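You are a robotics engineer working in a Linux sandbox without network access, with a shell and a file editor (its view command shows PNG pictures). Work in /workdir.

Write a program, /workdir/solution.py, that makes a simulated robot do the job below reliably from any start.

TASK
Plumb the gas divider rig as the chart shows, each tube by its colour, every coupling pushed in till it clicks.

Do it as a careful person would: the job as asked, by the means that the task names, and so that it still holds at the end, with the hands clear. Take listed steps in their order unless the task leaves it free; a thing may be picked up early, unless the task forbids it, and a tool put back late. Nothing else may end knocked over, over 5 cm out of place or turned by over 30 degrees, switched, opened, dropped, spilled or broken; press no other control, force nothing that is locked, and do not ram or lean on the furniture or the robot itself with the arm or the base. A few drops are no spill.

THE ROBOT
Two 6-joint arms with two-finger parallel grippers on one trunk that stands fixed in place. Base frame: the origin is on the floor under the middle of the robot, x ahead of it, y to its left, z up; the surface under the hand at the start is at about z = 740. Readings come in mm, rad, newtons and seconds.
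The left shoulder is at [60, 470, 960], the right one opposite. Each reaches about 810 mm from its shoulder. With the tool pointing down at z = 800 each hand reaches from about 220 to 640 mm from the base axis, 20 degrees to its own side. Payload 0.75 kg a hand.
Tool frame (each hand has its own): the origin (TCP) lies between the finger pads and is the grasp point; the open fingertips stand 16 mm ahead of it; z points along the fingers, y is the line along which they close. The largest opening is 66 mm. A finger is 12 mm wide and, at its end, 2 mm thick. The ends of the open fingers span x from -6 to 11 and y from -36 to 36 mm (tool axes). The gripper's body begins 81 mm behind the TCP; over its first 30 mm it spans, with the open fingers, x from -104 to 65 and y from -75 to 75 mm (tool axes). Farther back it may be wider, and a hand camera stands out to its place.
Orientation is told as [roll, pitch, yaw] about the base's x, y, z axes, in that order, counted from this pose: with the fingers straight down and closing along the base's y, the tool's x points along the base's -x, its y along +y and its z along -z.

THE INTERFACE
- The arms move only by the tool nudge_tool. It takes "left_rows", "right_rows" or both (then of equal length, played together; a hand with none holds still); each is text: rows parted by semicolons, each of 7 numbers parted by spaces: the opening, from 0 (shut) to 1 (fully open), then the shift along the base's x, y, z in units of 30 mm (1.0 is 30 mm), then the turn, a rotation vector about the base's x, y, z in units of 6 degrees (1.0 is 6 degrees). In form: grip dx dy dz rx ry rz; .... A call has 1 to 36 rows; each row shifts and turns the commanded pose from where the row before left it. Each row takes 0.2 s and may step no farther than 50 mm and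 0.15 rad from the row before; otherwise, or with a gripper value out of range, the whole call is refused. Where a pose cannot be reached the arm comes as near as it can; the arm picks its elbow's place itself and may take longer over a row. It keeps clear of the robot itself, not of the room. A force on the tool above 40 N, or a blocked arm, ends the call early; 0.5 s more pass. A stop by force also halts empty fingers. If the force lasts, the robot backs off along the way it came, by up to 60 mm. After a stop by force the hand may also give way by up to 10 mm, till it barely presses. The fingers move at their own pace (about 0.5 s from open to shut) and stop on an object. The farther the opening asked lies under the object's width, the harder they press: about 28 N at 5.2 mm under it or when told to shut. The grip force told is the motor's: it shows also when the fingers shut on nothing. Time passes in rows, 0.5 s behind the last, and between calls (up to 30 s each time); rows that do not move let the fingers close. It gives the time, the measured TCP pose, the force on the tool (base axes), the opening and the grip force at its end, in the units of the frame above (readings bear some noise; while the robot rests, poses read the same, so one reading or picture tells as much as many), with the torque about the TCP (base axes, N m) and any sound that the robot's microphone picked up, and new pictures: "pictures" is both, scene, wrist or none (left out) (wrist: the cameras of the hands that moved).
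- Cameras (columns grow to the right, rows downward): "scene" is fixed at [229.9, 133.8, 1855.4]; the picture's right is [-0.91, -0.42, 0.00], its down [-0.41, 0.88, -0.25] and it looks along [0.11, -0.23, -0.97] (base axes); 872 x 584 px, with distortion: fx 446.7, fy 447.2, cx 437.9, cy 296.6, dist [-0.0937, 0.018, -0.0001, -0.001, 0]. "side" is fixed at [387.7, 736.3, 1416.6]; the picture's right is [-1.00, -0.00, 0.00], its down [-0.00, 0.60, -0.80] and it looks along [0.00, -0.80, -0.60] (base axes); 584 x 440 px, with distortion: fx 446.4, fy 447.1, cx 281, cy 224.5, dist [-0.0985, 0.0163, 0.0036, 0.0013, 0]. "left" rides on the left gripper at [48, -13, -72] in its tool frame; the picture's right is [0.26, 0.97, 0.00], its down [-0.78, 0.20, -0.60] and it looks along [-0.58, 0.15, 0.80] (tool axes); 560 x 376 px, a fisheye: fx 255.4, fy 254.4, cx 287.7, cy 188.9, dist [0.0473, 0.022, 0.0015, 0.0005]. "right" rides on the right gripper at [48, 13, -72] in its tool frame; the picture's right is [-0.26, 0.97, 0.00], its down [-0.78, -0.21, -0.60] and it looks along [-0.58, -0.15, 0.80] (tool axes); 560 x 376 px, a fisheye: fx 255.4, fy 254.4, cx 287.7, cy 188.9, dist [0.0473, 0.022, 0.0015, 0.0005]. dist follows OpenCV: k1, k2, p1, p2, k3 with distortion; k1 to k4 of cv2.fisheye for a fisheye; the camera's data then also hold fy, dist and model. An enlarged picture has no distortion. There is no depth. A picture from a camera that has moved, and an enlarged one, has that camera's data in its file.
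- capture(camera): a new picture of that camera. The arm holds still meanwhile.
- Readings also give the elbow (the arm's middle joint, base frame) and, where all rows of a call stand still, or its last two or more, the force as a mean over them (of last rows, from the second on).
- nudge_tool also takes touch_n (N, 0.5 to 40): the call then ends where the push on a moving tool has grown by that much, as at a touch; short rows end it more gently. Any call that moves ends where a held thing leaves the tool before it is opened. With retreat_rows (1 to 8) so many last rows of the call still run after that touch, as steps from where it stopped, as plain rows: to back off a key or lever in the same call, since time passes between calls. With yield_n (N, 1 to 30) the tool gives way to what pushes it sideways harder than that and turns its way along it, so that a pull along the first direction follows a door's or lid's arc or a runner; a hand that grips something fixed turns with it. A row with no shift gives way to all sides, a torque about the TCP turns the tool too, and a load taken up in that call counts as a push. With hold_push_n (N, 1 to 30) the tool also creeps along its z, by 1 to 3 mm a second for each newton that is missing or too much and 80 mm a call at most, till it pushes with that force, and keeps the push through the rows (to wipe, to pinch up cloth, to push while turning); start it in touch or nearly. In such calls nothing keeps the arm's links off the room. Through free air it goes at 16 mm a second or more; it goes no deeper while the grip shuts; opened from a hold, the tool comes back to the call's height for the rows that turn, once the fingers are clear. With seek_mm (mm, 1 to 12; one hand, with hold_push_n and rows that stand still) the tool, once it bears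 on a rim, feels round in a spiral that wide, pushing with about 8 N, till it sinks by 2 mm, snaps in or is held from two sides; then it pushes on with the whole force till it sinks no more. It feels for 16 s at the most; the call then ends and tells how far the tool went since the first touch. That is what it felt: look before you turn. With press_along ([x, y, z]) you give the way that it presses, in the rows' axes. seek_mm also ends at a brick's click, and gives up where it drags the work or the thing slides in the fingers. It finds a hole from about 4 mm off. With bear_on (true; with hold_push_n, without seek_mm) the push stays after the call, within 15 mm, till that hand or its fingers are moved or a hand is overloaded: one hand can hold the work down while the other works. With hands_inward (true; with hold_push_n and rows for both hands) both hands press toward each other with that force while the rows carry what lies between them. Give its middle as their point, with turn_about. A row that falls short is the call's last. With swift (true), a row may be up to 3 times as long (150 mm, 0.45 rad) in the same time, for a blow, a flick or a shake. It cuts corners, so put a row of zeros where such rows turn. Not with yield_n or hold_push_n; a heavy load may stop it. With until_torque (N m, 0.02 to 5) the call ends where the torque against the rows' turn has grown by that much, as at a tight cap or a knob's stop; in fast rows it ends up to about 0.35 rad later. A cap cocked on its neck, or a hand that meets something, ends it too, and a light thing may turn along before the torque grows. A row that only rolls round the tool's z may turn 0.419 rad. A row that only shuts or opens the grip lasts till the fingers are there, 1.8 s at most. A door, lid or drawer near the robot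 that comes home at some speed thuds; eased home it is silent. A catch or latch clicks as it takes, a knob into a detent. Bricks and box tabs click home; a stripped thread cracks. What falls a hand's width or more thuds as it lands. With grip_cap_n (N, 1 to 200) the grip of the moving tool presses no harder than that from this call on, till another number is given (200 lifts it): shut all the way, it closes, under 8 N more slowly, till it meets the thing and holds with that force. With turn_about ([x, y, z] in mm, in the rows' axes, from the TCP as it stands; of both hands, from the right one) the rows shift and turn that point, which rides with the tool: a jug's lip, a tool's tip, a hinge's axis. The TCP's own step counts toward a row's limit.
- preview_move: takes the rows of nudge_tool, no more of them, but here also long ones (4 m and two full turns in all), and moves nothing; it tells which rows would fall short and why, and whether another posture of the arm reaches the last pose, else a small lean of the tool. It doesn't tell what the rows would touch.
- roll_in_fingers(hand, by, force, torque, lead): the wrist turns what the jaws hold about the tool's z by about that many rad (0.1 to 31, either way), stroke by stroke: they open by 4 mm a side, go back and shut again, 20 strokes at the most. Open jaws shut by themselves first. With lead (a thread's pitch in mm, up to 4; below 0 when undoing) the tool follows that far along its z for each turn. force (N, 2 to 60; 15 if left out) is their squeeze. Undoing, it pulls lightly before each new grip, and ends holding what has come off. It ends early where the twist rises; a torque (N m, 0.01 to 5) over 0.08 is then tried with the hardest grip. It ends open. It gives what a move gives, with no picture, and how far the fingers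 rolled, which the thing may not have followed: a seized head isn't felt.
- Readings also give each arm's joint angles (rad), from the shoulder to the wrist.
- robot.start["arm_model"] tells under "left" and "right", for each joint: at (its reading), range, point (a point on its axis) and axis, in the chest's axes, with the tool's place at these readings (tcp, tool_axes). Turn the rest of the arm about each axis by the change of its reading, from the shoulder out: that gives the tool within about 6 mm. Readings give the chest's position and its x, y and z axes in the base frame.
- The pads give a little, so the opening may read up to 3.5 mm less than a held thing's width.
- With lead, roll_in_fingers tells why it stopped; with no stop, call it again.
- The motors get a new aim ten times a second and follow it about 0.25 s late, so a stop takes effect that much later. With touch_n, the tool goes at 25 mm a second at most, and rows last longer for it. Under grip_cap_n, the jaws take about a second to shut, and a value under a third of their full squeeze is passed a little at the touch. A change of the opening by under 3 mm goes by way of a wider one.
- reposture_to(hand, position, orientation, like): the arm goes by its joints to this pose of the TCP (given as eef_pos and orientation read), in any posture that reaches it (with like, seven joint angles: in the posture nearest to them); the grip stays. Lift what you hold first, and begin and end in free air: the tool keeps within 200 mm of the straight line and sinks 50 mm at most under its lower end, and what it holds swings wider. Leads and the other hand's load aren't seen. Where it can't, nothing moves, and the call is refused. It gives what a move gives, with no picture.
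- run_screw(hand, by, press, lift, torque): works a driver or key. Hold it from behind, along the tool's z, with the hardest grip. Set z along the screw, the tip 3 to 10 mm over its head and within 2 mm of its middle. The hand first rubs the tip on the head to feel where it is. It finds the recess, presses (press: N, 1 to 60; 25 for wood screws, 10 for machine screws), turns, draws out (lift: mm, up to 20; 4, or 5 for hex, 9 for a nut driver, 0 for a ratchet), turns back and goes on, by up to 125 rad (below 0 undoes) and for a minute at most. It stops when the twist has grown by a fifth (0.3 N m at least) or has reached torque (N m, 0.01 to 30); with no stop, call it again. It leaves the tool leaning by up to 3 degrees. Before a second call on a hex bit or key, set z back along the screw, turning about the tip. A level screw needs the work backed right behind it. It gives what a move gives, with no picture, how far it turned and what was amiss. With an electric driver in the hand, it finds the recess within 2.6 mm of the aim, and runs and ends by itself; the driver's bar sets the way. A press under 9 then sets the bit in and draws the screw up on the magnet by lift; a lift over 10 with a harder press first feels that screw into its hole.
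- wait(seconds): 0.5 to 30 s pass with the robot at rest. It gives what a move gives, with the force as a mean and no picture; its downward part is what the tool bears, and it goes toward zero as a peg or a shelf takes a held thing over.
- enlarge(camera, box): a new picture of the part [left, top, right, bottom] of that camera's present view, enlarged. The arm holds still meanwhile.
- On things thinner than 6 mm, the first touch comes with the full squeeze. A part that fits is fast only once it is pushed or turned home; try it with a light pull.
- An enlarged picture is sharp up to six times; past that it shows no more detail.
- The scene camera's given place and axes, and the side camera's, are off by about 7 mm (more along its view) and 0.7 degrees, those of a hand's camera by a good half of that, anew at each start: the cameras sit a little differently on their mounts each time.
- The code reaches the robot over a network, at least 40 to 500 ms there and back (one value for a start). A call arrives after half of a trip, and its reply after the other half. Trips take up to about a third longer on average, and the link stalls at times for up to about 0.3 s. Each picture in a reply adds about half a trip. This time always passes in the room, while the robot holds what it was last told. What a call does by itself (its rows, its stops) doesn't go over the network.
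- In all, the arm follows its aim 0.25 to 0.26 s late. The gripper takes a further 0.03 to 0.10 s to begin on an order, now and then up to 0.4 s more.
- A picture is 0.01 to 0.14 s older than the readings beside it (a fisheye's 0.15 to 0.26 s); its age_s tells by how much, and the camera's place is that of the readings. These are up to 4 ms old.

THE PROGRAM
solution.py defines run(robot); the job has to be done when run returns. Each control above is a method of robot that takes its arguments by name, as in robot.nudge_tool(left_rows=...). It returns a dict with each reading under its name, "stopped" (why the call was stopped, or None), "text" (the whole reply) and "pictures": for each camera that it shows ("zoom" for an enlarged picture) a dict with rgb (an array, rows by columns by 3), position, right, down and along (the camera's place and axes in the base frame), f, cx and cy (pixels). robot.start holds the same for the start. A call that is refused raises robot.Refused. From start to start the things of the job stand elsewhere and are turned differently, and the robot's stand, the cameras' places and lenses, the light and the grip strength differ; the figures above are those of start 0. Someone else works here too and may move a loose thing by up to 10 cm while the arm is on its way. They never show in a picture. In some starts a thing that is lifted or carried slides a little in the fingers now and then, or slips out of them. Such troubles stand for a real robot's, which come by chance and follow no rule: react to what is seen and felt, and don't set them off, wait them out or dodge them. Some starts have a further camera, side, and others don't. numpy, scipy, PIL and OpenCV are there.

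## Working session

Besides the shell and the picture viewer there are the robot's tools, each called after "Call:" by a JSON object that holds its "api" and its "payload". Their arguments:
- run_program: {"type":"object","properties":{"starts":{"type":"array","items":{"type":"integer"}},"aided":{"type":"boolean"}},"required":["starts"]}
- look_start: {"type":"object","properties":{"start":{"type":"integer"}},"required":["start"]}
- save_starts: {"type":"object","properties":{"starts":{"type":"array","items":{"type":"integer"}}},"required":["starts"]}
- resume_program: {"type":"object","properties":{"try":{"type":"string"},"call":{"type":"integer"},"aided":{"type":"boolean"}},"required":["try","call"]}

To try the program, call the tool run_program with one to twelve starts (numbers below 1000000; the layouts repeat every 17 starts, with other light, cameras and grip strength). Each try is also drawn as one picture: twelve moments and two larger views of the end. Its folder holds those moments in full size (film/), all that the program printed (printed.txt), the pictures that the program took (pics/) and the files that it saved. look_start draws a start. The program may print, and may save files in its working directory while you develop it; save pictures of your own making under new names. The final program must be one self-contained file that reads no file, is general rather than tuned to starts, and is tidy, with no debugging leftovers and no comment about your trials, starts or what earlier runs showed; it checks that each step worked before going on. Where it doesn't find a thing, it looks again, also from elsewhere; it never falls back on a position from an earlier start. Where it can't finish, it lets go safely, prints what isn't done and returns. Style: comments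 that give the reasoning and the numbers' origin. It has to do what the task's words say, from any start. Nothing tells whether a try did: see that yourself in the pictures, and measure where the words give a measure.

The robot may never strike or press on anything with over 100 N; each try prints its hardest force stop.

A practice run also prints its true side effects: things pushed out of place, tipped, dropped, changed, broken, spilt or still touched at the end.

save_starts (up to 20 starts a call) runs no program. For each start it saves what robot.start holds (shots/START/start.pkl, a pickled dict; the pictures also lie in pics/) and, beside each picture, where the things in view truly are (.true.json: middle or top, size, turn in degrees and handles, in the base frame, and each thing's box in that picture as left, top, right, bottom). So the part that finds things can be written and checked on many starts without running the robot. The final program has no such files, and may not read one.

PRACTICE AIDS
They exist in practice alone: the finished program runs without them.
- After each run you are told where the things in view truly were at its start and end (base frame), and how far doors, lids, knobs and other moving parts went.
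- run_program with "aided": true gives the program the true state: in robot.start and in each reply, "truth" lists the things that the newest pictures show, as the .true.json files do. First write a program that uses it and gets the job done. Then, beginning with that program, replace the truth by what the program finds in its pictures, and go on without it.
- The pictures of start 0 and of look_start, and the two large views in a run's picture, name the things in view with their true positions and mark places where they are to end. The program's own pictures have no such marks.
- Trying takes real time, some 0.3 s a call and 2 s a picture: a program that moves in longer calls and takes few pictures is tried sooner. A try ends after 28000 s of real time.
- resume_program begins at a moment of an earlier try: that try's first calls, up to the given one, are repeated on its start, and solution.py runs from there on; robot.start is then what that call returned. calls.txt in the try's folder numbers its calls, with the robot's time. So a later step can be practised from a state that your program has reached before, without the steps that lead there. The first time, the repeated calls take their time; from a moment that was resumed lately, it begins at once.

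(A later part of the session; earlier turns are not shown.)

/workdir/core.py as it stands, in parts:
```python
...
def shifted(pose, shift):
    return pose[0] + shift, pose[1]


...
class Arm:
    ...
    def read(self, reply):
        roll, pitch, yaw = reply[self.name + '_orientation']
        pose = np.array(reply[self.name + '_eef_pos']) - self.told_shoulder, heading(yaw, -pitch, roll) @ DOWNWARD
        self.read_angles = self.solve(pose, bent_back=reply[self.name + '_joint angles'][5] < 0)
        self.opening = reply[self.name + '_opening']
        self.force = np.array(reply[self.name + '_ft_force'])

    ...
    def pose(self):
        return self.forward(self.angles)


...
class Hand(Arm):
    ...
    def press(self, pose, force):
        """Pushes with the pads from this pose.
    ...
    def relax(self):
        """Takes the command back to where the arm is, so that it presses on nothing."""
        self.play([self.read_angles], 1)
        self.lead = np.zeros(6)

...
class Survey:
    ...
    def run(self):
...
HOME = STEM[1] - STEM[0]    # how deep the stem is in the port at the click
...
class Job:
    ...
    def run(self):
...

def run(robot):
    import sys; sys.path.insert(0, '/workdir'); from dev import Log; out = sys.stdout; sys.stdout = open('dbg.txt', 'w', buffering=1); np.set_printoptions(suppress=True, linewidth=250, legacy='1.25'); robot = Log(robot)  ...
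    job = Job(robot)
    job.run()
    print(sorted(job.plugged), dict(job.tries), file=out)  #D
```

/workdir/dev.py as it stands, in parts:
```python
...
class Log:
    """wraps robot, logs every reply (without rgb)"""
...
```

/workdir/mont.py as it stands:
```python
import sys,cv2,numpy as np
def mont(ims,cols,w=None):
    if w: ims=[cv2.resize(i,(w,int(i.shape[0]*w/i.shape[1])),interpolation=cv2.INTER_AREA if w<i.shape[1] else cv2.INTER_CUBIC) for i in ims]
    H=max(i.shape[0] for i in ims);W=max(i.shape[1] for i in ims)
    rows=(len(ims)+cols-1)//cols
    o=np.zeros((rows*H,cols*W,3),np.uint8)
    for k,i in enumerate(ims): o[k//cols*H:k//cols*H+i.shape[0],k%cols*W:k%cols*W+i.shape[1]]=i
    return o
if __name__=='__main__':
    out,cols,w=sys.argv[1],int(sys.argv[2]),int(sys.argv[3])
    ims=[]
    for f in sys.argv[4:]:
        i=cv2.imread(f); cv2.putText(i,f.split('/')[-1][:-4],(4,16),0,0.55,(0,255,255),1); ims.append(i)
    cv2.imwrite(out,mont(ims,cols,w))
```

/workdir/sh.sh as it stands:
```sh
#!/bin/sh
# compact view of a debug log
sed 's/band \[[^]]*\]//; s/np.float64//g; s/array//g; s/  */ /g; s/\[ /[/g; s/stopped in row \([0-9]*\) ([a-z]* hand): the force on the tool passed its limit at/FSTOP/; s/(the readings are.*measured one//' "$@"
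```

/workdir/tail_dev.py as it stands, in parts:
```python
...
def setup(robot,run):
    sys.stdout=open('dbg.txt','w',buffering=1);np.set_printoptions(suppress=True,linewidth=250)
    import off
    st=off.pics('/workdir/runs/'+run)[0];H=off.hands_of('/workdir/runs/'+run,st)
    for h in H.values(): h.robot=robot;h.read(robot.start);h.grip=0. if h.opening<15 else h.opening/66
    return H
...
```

```bash
cd /workdir; cat > sum.sh <<'E'
#!/bin/sh
# one line per step
/workdir/sh.sh "$1/dbg.txt" | awk '
/^STEP/{printf "\n%s |",$0;next}
/^ lying/{printf " L%s/%s",$(NF-1),$NF;next}
/^ closed/{printf " c%s",$2;next}
/^ enter/{printf " e%s %s %s",$2,$3,$4;next}
/ press /{printf " p%d",$3;next}
/^ home/{printf " HOME%s",$2;next}
/^(Setback|While|The .* not|Not|NOT)/{printf "\n   !! %s",$0}
END{print ""}'
E
chmod +x sum.sh; ./sum.sh runs/013_start0; ./sum.sh runs/013_start11; ls runs/013_start11/map*
```

```text
STEP 24 blue [-120. -411. 7.] -15 -> 5 right [30. 0.] 0 0.06 -2 [15. 15.] -1.0 | L521/0.99 c12.9 e[5.4 -0.1 -0.2] p10 p16 p21 HOME[11.8
STEP 48 red [-174. -31. 7.] 13 -> 0 left [25. 0.] 0 0.09 -2 [15. 15.] -1.0 | L541/0.99 c12.9 e[6. -0.1 -0.3] p10 p16 p21 HOME[13.1
STEP 70 yellow [-161. -167. 7.] 22 -> 1 left [30. 0.] 0 0.0 -2 [15. 15.] -1.0 | L468/0.99 c12.9 e[5.7 0.1 -0.2] p10 p16 p21 p26 HOME[13.3
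STEP 94 yellow [-132. -241. 7.] -17 -> 2 left [35. 0.] 0 0.05 -2 [15. 15.] -1.0 | L482/0.99 c12.9 e[6.3 0. 0. p10 p16 p21 HOME[13.1
STEP 119 blue [-99. -333. 7.] -20 -> 3 left [40. 0.] 0 0.08 -2 [15. 15.] -1.0 | L482/1.0 c12.9 e[6.5 -0.2 -0.4] p10 p16 p21 HOME[11.9
STEP 145 green [-75. -732. 7.] -23 -> 6 right [35. 0.] 0 0.08 -2 [15. 15.] -1.0 | L493/1.0 c12.6 e[5.5 -0.2 -0.2] p10 p16 p21 HOME[14.4
STEP 170 purple [-103. -550. 7.] 11 -> 9 right [20. 0.] 0 0.11 -2 [15. 15.] -1.0 | L469/0.99 c12.6 e[7. -0.1 0.2] p10 p16 p21 HOME[13.2
STEP 196 red [-156. -110. 7.] 4 -> 4 left [35. 0.] 0 0.46 -2 [15. 15.] -1.0 | L500/0.99 c12.9 e[5.8 -0.5 -0.4] p10 p16 p21 HOME[13.6
STEP 221 purple [-115. -471. 7.] 38 -> 8 park [-110. -532. 7.] 0 right [15. 0.] 0 0.0 -2 [15. 12.2] -1.0 | L488/1.0 c12.9
STEP 240 green [-106. -803. 7.] -63 -> 7 right [30. 0.] 0 0.0 -2 [15. 15.] -1.0 | L466/1.0 c12.9 e[4.8 -0.2 -1.1] p10 p16 p21 p26 HOME[14.1
STEP 267 purple [-100. -527. 7.] 45 -> 8 park [-150. -522. 7.] 0 right [15. 0.] 0 0.0 -2 [8.8 8.8] 3.0 | L501/0.97 c12.9
STEP 287 purple [-143. -515. 7.] 37 -> 8 right [25. 0.] -20 1.38 -2 [15. 15.] -1.0 | L496/0.97 c12.9
   !! Setback: the purple coupling has slid too far in the fingers
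STEP 308 purple [-64. -637. 7.] 2 -> 8 right [30. 0.] -20 0.89 -2 [15. 15.] -1.0 | L521/0.99 c12.9 e[5.9 -0.2 -0.3] p10 p16 p21 HOME[14.2

STEP 24 blue [-111. -433. 7.] 15 -> 5 right [25. 0.] 0 0.09 -2 [15. 15.] -1.0 | L494/1.0 c12.8 e[7. -0.3 -0.1] p10 p16 p21
   !! While pushing, the right arm FSTOP 40 N  HOME[14.
STEP 49 purple [-83. -597. 7.] -9 -> 9 right [25. 0.] -10 0.21 -2 [15. 15.] -1.0 | L507/1.0 c12.8 e[5.3 -0.3 -0.3] p10 p16 p21 HOME[13.7
STEP 73 purple [-36. -556. 7.] -42 -> 8 right [45. 0.] 0 0.67 -2 [15. 15.] -1.0 | L436/0.99 c12.8 e[5.8 -0.2 -0.5] p10 p16 p21 p26 HOME[12.4
STEP 97 green [-62. -716. 7.] -35 -> 6 right [30. 0.] 0 0.0 -2 [15. 15.] -1.0 | L481/0.97 c12.8 e[5.5 -0.2 -0.4] p10 p16 p21 HOME[13.
STEP 123 green [-109. -781. 7.] -37 -> 7 right [25. 0.] -10 0.14 -2 [15. 15.] -1.0 | L485/0.99 c12.8 e[6.1 -0.1 -0.7] p10 p16 p21 p26
   !! While pushing, the right arm FSTOP 40 N  HOME[15.5
STEP 150 red [-139. -140. 7.] -7 -> 0 left [25. 0.] 0 0.03 -2 [15. 8.8] 3.0 | L529/0.94 c12.8 e[5.7 -0.3 -0.1] p10 p16 p21 HOME[13.4
STEP 177 yellow [-59. -234. 7.] -9 -> 2 left [40. 0.] 0 0.05 -2 [15. 15.] -1.0 | L428/1.0 c12.8 e[5.2 -0.3 0.1] p10 p16 p21 p26 HOME[13.1
STEP 204 yellow [-47. -154. 7.] -11 -> 1 left [30. 0.] 0 0.0 -2 [15. 15.] -1.0 | L471/1.0 c12.8 e[5.9 -0.5 -0.3] p10 p16 p21 HOME[13.4
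STEP 231 blue [-122. -356. 7.] 69 -> 3 right [45. 0.] 10 0.76 -2 [15. 15.] -1.0 | L418/1.0 c12.8 e[3.4 0.4 -0.1] p10 p16 p21 p26 p31 p36
   !! Setback: the right arm FSTOP 40 N 
STEP 275 blue [-75. -254. 7.] 49 -> 3 right [45. 0.] -20 1.24 -2 [15. 15.] -1.0 | L460/1.0 c12.8 e[5.5 0.4 -0.1] p10 p16 p21 p26 HOME[10.7
STEP 301 red [-145. -218. 7.] -40 -> 4 park [-170. -192. 7.] 29 left [15. 0.] 0 0.0 -2 [8.8 8.8] 3.0 | L454/0.87 c2.3
   !! Setback: the fingers shut to 2.3 mm on the red coupling
STEP 317 red [-139. -214. 7.] -42 -> 4 park [-170. -192. 7.] 29 left [15. 0.] 0 0.0 -7 [15. 8.8] 3.0 | L506/0.87 c12.8
STEP 336 red [-163. -196. 7.] -7 -> 4 park [-170. -182. 7.] 29 left [15. 0.] 0 0.0 -7 [15. 13.2] -1.0 | L489/1.0 c12.8
STEP 355 red [-167. -185. 7.] -2 -> 4 park [-170. -242. 7.] 0 left [15. 0.] 0 0.0 -2 [15. 14.6] -1.0 | L486/1.0 c12.8
STEP 375 red [-166. -246. 7.] -29 -> 4 park [-170. -192. 7.] 29 left [15. 0.] 0 0.0 -2 [8.8 15. ] 3.0 | L521/0.99 c12.8
STEP 395 red [-163. -195. 7.] -18 -> 4 park [-190. -242. 7.] 0 left [15. 0.] 0 0.0 -7 [15. 8.8] 3.0 | L480/0.89 c12.8
STEP 414 red [-184. -247. 7.] -40 -> 4 park [-170. -192. 7.] 29 left [15. 0.] 0 0.0 -2 [8.8 15. ] 3.0 | L391/0.91 c12.8
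STEP 435 red [-165. -192. 7.] -9 -> 4 park [-170. -182. 7.] 29 left [15. 0.] 0 0.0 -2 [15. 15.] -1.0 | L501/0.99 c12.8
STEP 454 red [-165. -182. 7.] -11 -> 4 park [-110. -282. 7.] 0 left [45. 0.] 0 0.31 -2 [15. 15.] -1.0 | L469/1.0 c12.8
STEP 474 red [-107. -281. 7.] -18 -> 4 right [45. 0.] 20 0.65 -2 [15. 15.] -1.0 | L433/1.0 c12.8 e[4.8 0.2 0.1] p10 p16 p21 p26 HOME[11.9
runs/013_start11/map024.png
runs/013_start11/map049.png
runs/013_start11/map073.png
runs/013_start11/map097.png
runs/013_start11/map123.png
runs/013_start11/map150.png
runs/013_start11/map177.png
runs/013_start11/map204.png
runs/013_start11/map231.png
runs/013_start11/map275.png
runs/013_start11/map301.png
runs/013_start11/map317.png
runs/013_start11/map336.png
runs/013_start11/map355.png
runs/013_start11/map375.png
runs/013_start11/map395.png
runs/013_start11/map414.png
runs/013_start11/map435.png
runs/013_start11/map454.png
runs/013_start11/map474.png
runs/013_start11/map500.png
```

View /workdir/runs/013_start11/film.png

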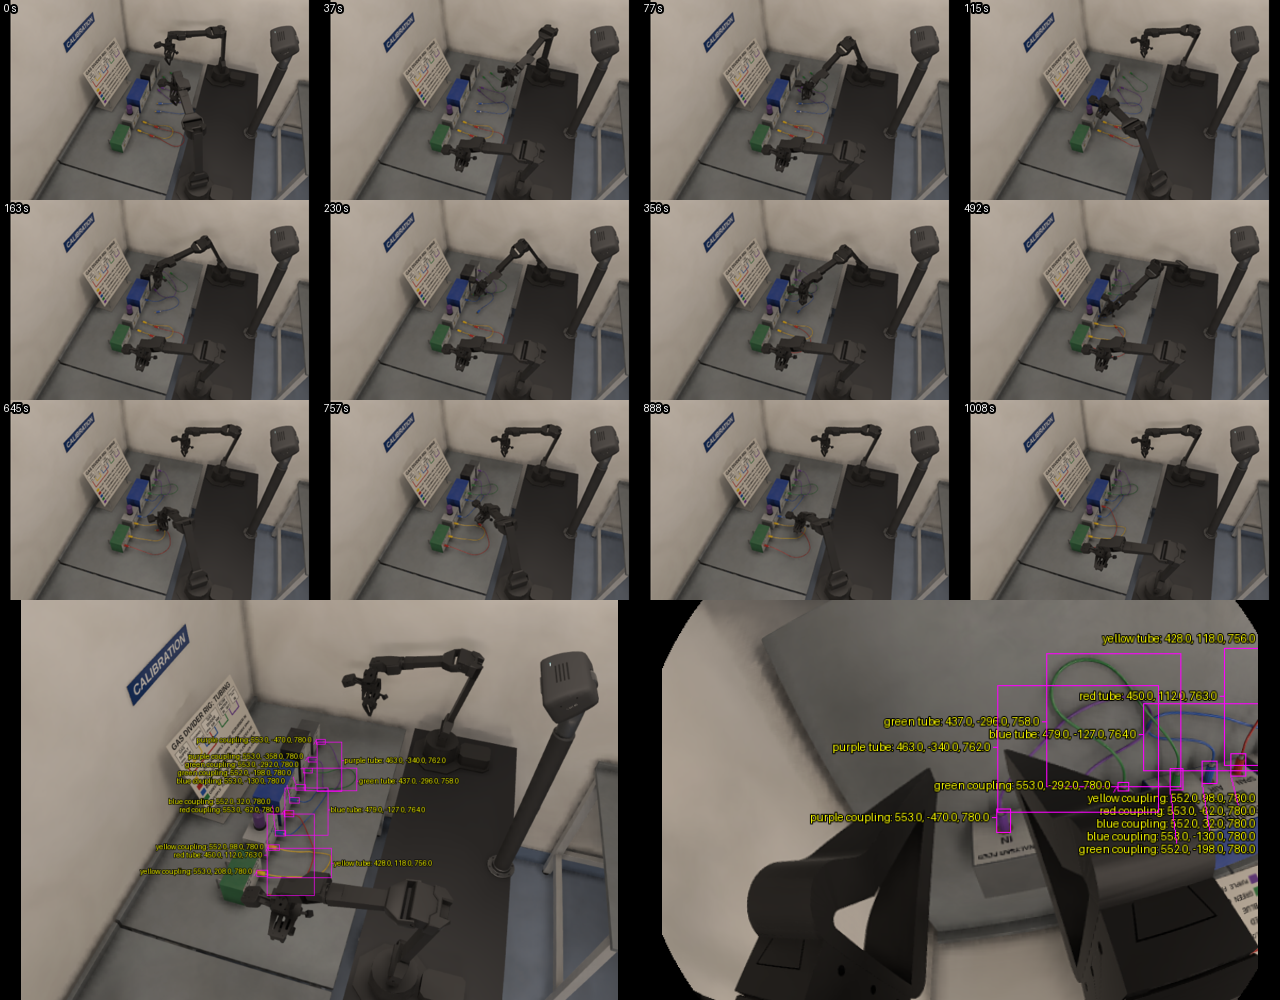

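```bash
cd /workdir && python3 mont.py v/a.png 2 760 runs/013_start11/map{024,049,073,097,123,150,204,231,275,301,336,500}.png
```

```text
(no output)
```

View /workdir/v/a.png

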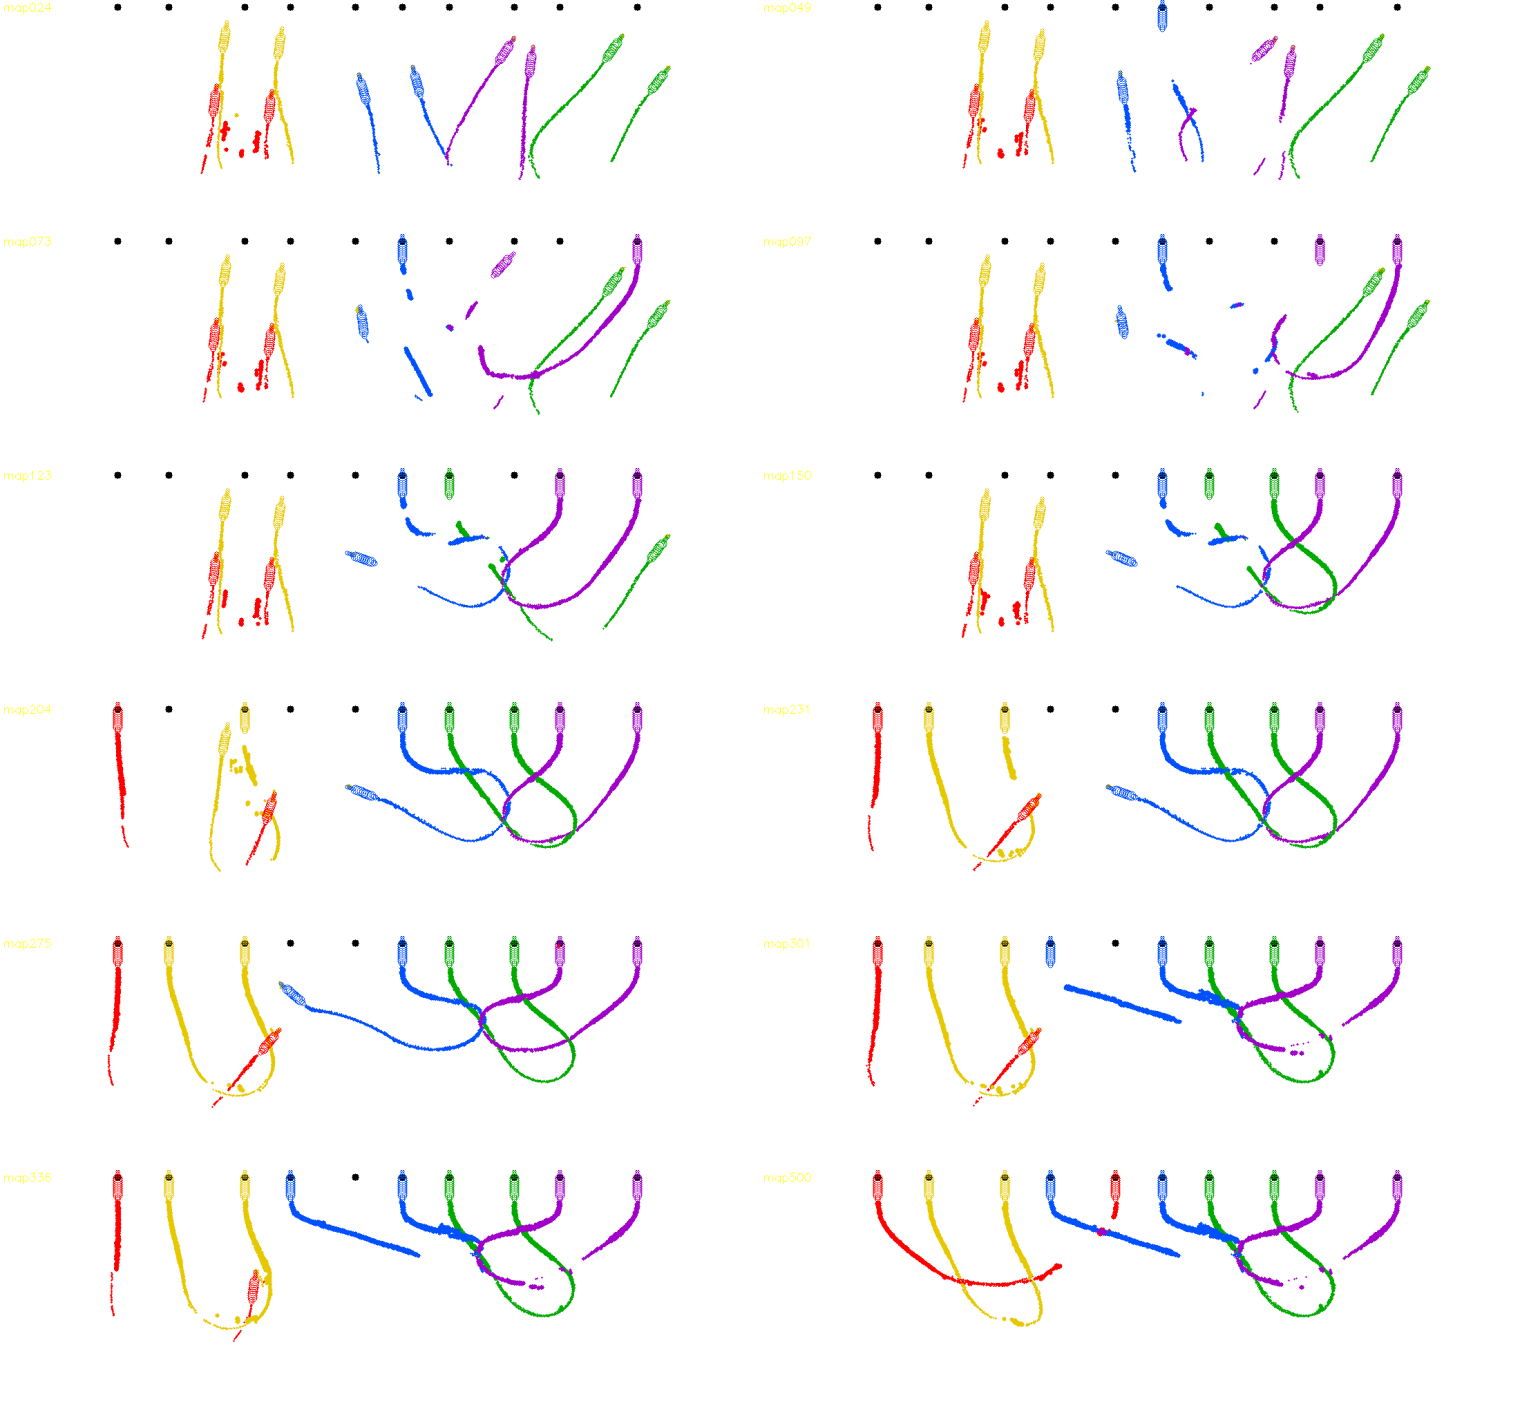

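```bash
cd /workdir && ./sh.sh runs/013_start11/dbg.txt | grep -v "spot\|option" | awk '/^STEP 231/{n=1} /^STEP 275/{n=0} n' | cut -c1-190 | sed -n 8,45p; echo;  ./sh.sh runs/013_start0/dbg.txt | grep -v "spot\|option" | awk '/^STEP 287/{n=1} /^Setback/{n=0} n' | cut -c1-190 | tail -6; for s in 0 11; do ./sh.sh runs/013_start$s/dbg.txt | grep " press " | grep -E "snap|FSTOP" | cut -c1-150; done
```

```text
 239 right [-60.4 -254.1 50.2] err [-1.1 0.2 1. ] [-0.4 -0. -0.2] q [58 67 55 -70 27 119] dq [4 -1 -2 8 10 -9] F [-11.8 -16.6 8.2] 12.8 479.4
 held [(([4.2, 0.2, 10.5]), ([43.3, -0.7]), 0.91), (([4.2, 0.2, 10.5]), ([43.3, -0.7]), 0.91)] [4.2 0. 10.3] 43 177
 port [-0.2 0.3 -0.9] 51
 241 right [-44.3 -254.7 47.6] err [1.1 -0.4 -1.1] [0.2 -0.2 -0.2] q [56 69 51 -62 26 111] dq [-1 3 0 -17 -3 19] F [-11.9 -17.1 7.2] 12.8 481.8
 held [(([4.3, 0.2, 10.4]), ([43.4, -0.7]), 0.92), (([4.3, 0.2, 10.4]), ([43.4, -0.7]), 0.96)] [9.9 0.2 5.7] 48 152
 port [-0.2 -0. -1. ] 54
 243 right [-37. -255.8 47.3] err [1.2 -1.1 -1.1] [0. -0.1 -0. ] q [55 70 50 -60 26 108] dq [-3 2 2 -9 -4 7] F [-13.1 -18.9 7.6] 12.8 483.6
 tip [-4.8 -1.1 -1.1]
 244 right [-28.8 -254.1 48.5] err [-3.6 0.6 0. ] [-0. 0.2 -0.3] q [55 71 46 -57 27 104] dq [6 -5 9 -4 6 13] F [-18. -23.7 8.6] 12.8 485.9
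 enter [3.4 0.4 -0.1]
 245 press 10.0 [1.5 -0.1 0.3] [0. -0. -0.] F [0. 10.4 0.9] [([546.0, 32.0, 780.0], -90.0, 91)]
 246 press 16.0 [0.8 -0.5 0.1] [-0.3 -0.2 0.4] F [-17.5 -11.7 4. ] [([546.0, 32.0, 780.0], -89.0, 91)]
 247 press 21.0 [0.7 -0.5 0.2] [-0.3 -0.3 0.3] F [-18. -4.6 4. ] [([547.0, 32.0, 780.0], -89.0, 91)]
 248 press 26.0 [1.1 -0.6 0.3] [-0.4 -0.4 0.4] F [-24.9 -12.6 4. ] [([548.0, 32.0, 780.0], -89.0, 91)]
 249 press 31.0 [0.8 -0.6 0.1] [-0.3 -0.5 0.5] F [-20.6 0.9 3.7] [([549.0, 32.0, 780.0], -89.0, 91)]
 250 press 36.0 [1.2 -0.7 0.1] [-0.8 -0.8 0.8] F [-30.1 -7.8 2.4] [([550.0, 32.0, 780.0], -88.0, 91)]
 252 right [-32.7 -252.3 49.6] err [23.5 2.1 1.2] [-0.8 -0.4 1.3] q [55 71 47 -58 27 104] dq [-34 53 -114 116 4 -176] F [-23.1 -27.5 8.4] 12.8 FSTOP 40 N  496.1
Setback: the right arm FSTOP 40 N 
 253 right [-66.8 -256.9 41.7] err [6.2 -4.6 -7.9] [-0.8 -0.4 0.2] q [58 67 57 -69 26 117] dq [-12 18 -7 -20 -7 0] F [10.9 18. -11.4] 12.8 498.4
 254 right [-71.3 -249.1 39.9] err [1.7 3.2 7.3] [0.9 -0.5 -0.2] q [58 68 56 -71 26 121] dq [1 -6 -7 -5 0 10] F [-3.5 -6.2 5.3] 12.8 499.7
 255 right [-72.3 -250.8 25.5] err [0.7 1.6 5. ] [0.7 -0.4 -0.1] q [58 69 56 -73 25 123] dq [1 -8 4 -18 -3 22] F [0.4 2.4 3.8] 12.8 501.2
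 256 right [-72.6 -253.2 22.8] err [0.4 -0.9 2.3] [0. 0. -0.3] q [58 69 56 -72 25 122] dq [0 -5 3 5 5 -2] F [-2.8 -6.8 5.1] 12.8 502.4
 257 right [-72.7 -252.1 22.7] err [0.3 0.2 2.1] [0.3 -0.1 -0.1] q [58 69 56 -73 25 123] dq [0 -4 3 -5 -1 8] F [-4. -5. 5.7] 12.8 503.4
 260 right [-91.5 -262. 77.2] err [2. 0.4 2.5] [-0.2 0.1 0.1] q [59 59 65 -70 27 120] dq [-3 -1 -11 28 2 -35] F [10.8 16.1 -10.5] 23.8 507.2
 261 right [-153.7 -328.5 164.3] err [1.3 1.5 4.3] [0.4 0.5 -0.2] q [54 50 50 -10 73 40] dq [-4 5 -24 12 19 -4] F [-1.8 -1. -10. ] 23.8 511.1
 262 right [-79.4 -458.8 163.1] err [0.6 1.2 3.1] [0.8 0.2 -0.1] q [38 42 66 -8 64 24] dq [-4 -3 -5 15 2 -8] F [18.6 14.5 -0.3] 23.8 513.5
 263 right [-158. -588.1 165.7] err [-3. 1.9 5.7] [0.4 -0.6 -0.2] q [29 18 102 -8 51 15] dq [8 -22 9 1 0 10] F [14.1 9.4 -1.1] 23.8 516.1
 264 right [-211.7 -756.2 242.6] err [1.4 0.1 3.2] [0.2 -0.3 0.3] q [2 0 106 -5 73 1] dq [-2 -2 -9 4 5 -8] F [0. 0.3 -9.3] 23.8 518.4
 265 left [-156.7 -67.1 151.5] err [-1.7 2.9 -8.5] [0.9 0.6 0.2] q [-39 28 90 7 56 -28] dq [0 14 10 7 -5 -6] F [-10.6 9.6 0.2] 29.6 521.5
 266 left [-80.3 -198.9 155.3] err [-0.3 1.1 -4.7] [0.5 0.2 0. ] q [-42 52 50 -3 68 -28] dq [0 7 2 5 0 -2] F [-17.2 16.3 -1.7] 29.6 524.3
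 seat yellow 1 [0. -0.5] 439 2
 seat red 0 [-1.8 -0.4] 615 1
 seat green 7 [-0.9 0. ] 351 2
 seat purple 8 [-1.2 1. ] 500 1
 267 left [-79.1 -201.4 161. ] err [0.9 -1.4 1. ] [0.2 0. -0.1] q [-42 52 48 -3 68 -28] dq [-2 8 -18 3 13 -2] F [6.9 -5.5 -4.8] 29.6 527.1
 268 left [-156.4 -71.7 165.1] err [-1.4 -1.7 5.1] [-0.8 -0.3 -0. ] q [-39 26 90 6 56 -28] dq [-2 -15 4 -8 -2 3] F [13.6 -12.6 -0.8] 29.6 529.9
 269 left [-77.3 59.1 154.4] err [2.7 -0.9 -5.6] [-0.3 0.5 0. ] q [-18 29 87 3 56 -5] dq [3 21 -12 -9 -1 7] F [-13.8 4. 0. ] 29.6 532.3
 270 left [-212.5 187.8 253.4] err [-1.2 -2. 9.8] [0. -0.8 -0.5] q [-1 -1 105 3 75 -3] dq [-7 -22 -12 0 20 1] F [12.9 -1.9 2.6] 29.6 534.5

 292 right [-145.2 -517.6 17.7] err [0.1 -1. 0.7] [0.1 -0.1 -0.3] q [44 43 101 -34 19 57] dq [-2 -3 4 -5 -2 9] F [-7.1 -7.3 7.8] 29.7 570.9
 closed 12.9
 294 right [-80.7 -641.7 74.4] err [-4.2 -1.7 -3.1] [-0.1 0.7 -0.4] q [26 33 104 -29 23 49] dq [1 0 9 5 3 4] F [1.2 1.4 5.4] 12.9 574.5
 295 right [-52.1 -638.9 52.5] err [3.4 1.1 1.1] [-0.1 -0.7 0.1] q [25 40 98 -32 20 51] dq [1 3 -7 -22 -4 18] F [-9.8 -4. 5.7] 12.6 576.1
 held [(([-2.2, 0.5, 8.8]), ([15.1, 1.3]), 0.44), (([-3.7, 0.3, 8.6]), ([19.3, 0.5]), 0.79)] [-0.4 0. 6.1] 15 379
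 port [0.7 -0.3 0. ] 50
 39 press 21.0 [3.5 -0.5 -0. ] [-0.3 -0.4 0. ] F [-17.6 -2.6 3.1] snap [([552.0, -80.0, 780.0], -90.0, 91)]
 63 press 21.0 [3.7 0.2 -0. ] [0.1 -0.4 -0.4] F [-23.8 3.2 5. ] snap [([553.0, 332.0, 780.0], -91.0, 91)]
 86 press 26.0 [3.7 0.1 -0.6] [0.2 -0.7 -0.6] F [-32.1 7.4 4.1] snap [([553.0, 258.0, 780.0], -91.0, 91)]
 111 press 21.0 [3.8 -0. -0.1] [-0. 0. -0.4] F [-26.3 10.3 4.4] snap [([553.0, 148.0, 780.0], -91.0, 90)]
 135 press 21.0 [2.8 0.1 -0.1] [0.2 -0.4 -0.7] F [-26.4 10.7 5.3] snap [([551.0, 82.0, 780.0], -91.0, 91)]
 160 press 21.0 [4.4 -0.6 -0.2] [-0.1 -0.4 0.3] F [-25.7 -10.1 2.6] snap [([553.0, -148.0, 780.0], -90.0, 90)]
 186 press 21.0 [2.6 0.2 -0.4] [0.3 -0.8 0.1] F [-31.6 -1.5 6.5] snap [([553.0, -420.0, 779.0], -90.0, 93)]
 211 press 21.0 [3.9 0.3 -0.2] [0.2 -0.5 -0.2] F [-21.4 7.6 3. ] snap [([552.0, -12.0, 780.0], -91.0, 91)]
 257 press 26.0 [3.5 -0.3 -0.6] [0.1 -0.5 0.1] F [-24.8 -5.9 2.7] snap [([553.0, -242.0, 780.0], -90.0, 91)]
 324 press 21.0 [3.8 -0.5 -0.5] [0.2 -0.2 0.3] F [-24.6 -4.4 5.4] snap [([553.0, -308.0, 780.0], -89.0, 90)]
 40 press 21.0 [2. 0.1 -0. ] [0.1 -0. 0. ] F [1.4 2.3 2.3] FSTOP 40 N  snap [([553.0, -130.0, 780.0], -90.0, 90)]
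 65 press 21.0 [3.9 -0. -0.1] [-0.1 -0.4 -0.5] F [-27.6 0.9 4.1] snap [([553.0, -470.0, 780.0], -90.0, 91)]
 89 press 26.0 [1.9 0.3 -0.7] [-0.1 -0.3 -0.1] F [-33.2 -1.4 14. ] snap [([553.0, -358.0, 779.0], -90.0, 92)]
 114 press 21.0 [3.6 -0.6 0. ] [-0. -0.2 0.5] F [-27.2 -10.2 3.5] snap [([552.0, -198.0, 780.0], -89.0, 91)]
 141 press 26.0 [2.3 0. -0.8] [-0.5 -0.3 -0.3] F [2.9 2. 1.5] FSTOP 40 N  snap [([553.0, -292.0, 781.0], -90.0, 88)]
 168 press 21.0 [3.8 0.5 -0.2] [-0.4 -0.3 -0.2] F [-18.7 1. 6.9] snap [([553.0, 282.0, 779.0], -91.0, 92)]
 196 press 26.0 [3.7 0.3 -0.3] [0.1 -0.6 -0.6] F [-22.8 6. 0.4] snap [([553.0, 98.0, 780.0], -91.0, 91)]
 222 press 21.0 [2.8 0.1 -0.2] [0.4 0.2 -0.5] F [-32. 11.7 4.8] snap [([553.0, 208.0, 780.0], -91.0, 91)]
 291 press 26.0 [3.4 -0.4 0.3] [-0.6 -0.2 0.8] F [-25.2 -10.1 4.3] snap [([552.0, 32.0, 780.0], -89.0, 91)]
 490 press 26.0 [2.4 -0.3 0. ] [-0.4 -0.5 0.8] F [-21.8 -4.6 4. ] snap [([553.0, -62.0, 780.0], -89.0, 91)]
```

```bash
cd /workdir && python3 mont.py v/a.png 2 760 runs/013_start0/map{024,145,170,196,221,240,267,287,308,33?}.png
```

```text
(no output)
```

View /workdir/v/a.png

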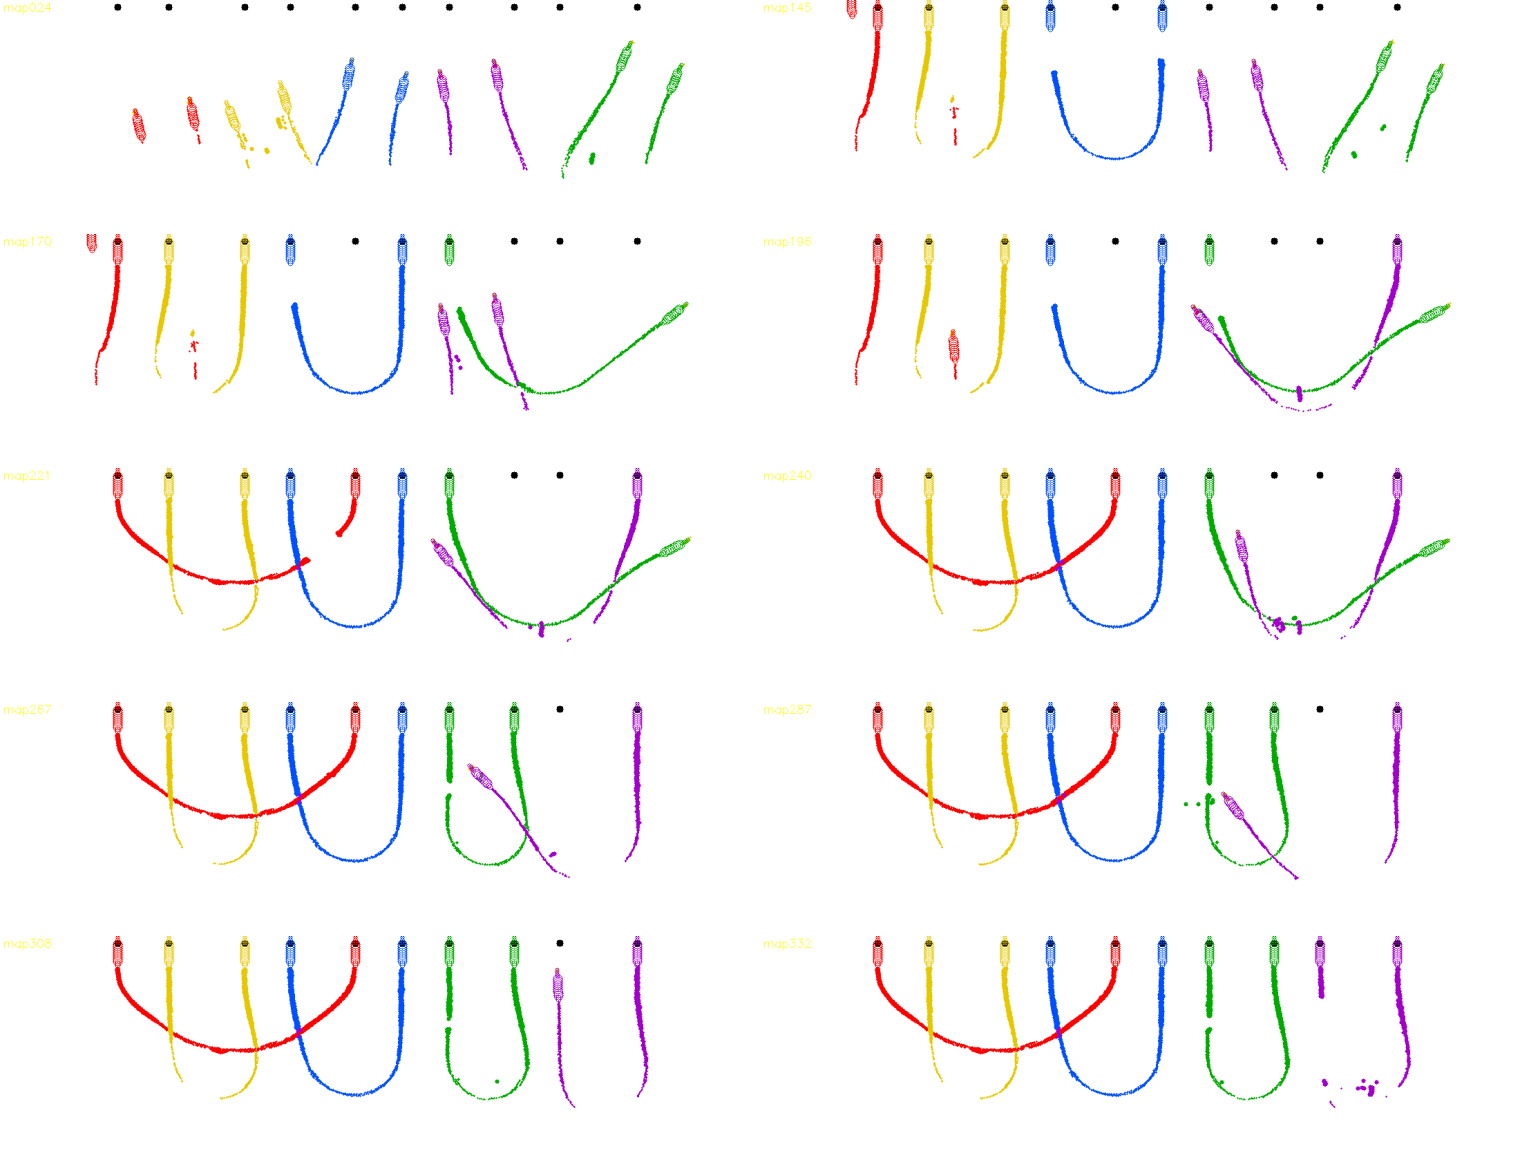

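```bash
cd /workdir && ./sh.sh runs/013_start0/dbg.txt | grep -E "held|port" | head -4; python3 - <<'E'
s=open('tail_dev.py').read()
s=s[:s.index('def run')]+'''def run(robot):
    robot=Log(robot);H=setup(robot,'013_start0');h=H['right']
    p0=h.pose
    def at():return shifted(p0,X*(h.pose[0][0]-p0[0][0]))
    h.lead=np.zeros(6)
    for f in (-8,-16,0,10,16,0,-8,-12,-16,-21,0,10,16,21,26,0,-8,-12,-16,-21,-26,-31,-36):
        if f>0 and h.clicked:continue
        try:
            if f:h.press(at(),X*f)
            else:h.relax()
        except Setback as e:print(e)
'''
open('tail_dev.py','w').write(s)
E
cat core.py tail_dev.py > solution.py; ./sh.sh runs/013_start0/dbg.txt | grep -E "^ 3[5-9] " | cut -c1-100
```

```text
 held [(([0.5, 0.1, 12.6]), ([27.9, -0. ]), 0.85), (([0.4, 0.1, 12.6]), ([27.9, -0. ]), 0.85)] [2.7 0. 10.2] 20 364
 port [-0.5 -0. -0.1] 65
 held [(([0.5, 0.1, 12.4]), ([28.2, 0.1]), 0.83), (([0.4, 0.1, 12.6]), ([27.9, 0. ]), 0.82)] [2.6 0.1 11.4] 22 338
 port [0.3 0.1 -0.5] 81
 35 right [-38.8 -415.3 49.3] err [0.3 -0.4 -1. ] [0.2 0.2 0. ] q [44 56 69 -22 25 62] dq [-3 2 0 10
 36 right [-27.7 -415. 50.3] err [-1.6 -0. 0. ] [0.1 0.4 -0.2] q [43 58 65 -20 27 60] dq [1 -2 2 10 
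 37 press 10.0 [1.3 -0.3 0.2] [-0.1 0. 0. ] F [-18. -10.3 4.4] [([546.0, -80.0, 780.0], -90.0, 90)]
 38 press 16.0 [1.8 -0.4 0. ] [-0.3 0. -0. ] F [-17.9 -5.5 5.3] [([548.0, -80.0, 780.0], -90.0, 91)]
 39 press 21.0 [3.5 -0.5 -0. ] [-0.3 -0.4 0. ] F [-17.6 -2.6 3.1] snap [([552.0, -80.0, 780.0], -90.
```

```bash
cd /workdir; ls; ls src runs; wc -l src/* core.py; cat build.sh; cat tail_dev.py
```

```text
__pycache__
an1.py
an2.py
an3.py
an4.py
an5.py
build.sh
core.py
dev.py
ed.py
mont.py
off.py
pics
runs
sh.sh
shots
solution.py
src
start0
sum.sh
t1.py
t10.py
t11.py
t12.py
t2.py
t3.py
t4.py
t5.py
t6.py
t7.py
t8.py
t9.py
tail_dev.py
v
vis.py
runs:
002_start1
003_start15
004_start1
005_start15
005_start9
006_start10
006_start3
006_start4
006_start8
007_start15
008_start1
008_start10
008_start12
008_start9
009_start1
009_start10
009_start11
009_start12
009_start13
010_start0
011_start0
012_start0
012_start11
013_start0
013_start11

src:
a_base.py
b_vision.py
c_motion.py
d_survey.py
e_bench.py
f_plan.py
g_skills.py
h_job.py
   190 src/a_base.py
   368 src/b_vision.py
   166 src/c_motion.py
    90 src/d_survey.py
   177 src/e_bench.py
   160 src/f_plan.py
   164 src/g_skills.py
   111 src/h_job.py
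  1426 core.py
  2852 total
#!/bin/sh
cd /workdir; cat src/*.py > core.py


import sys; sys.path.insert(0,'/workdir')
from dev import Log
import time,pickle
def setup(robot,run):
    sys.stdout=open('dbg.txt','w',buffering=1);np.set_printoptions(suppress=True,linewidth=250)
    import off
    st=off.pics('/workdir/runs/'+run)[0];H=off.hands_of('/workdir/runs/'+run,st)
    for h in H.values(): h.robot=robot;h.read(robot.start);h.grip=0. if h.opening<15 else h.opening/66
    return H
def run(robot):
    robot=Log(robot);H=setup(robot,'013_start0');h=H['right']
    p0=h.pose
    def at():return shifted(p0,X*(h.pose[0][0]-p0[0][0]))
    h.lead=np.zeros(6)
    for f in (-8,-16,0,10,16,0,-8,-12,-16,-21,0,10,16,21,26,0,-8,-12,-16,-21,-26,-31,-36):
        if f>0 and h.clicked:continue
        try:
            if f:h.press(at(),X*f)
            else:h.relax()
        except Setback as e:print(e)
```

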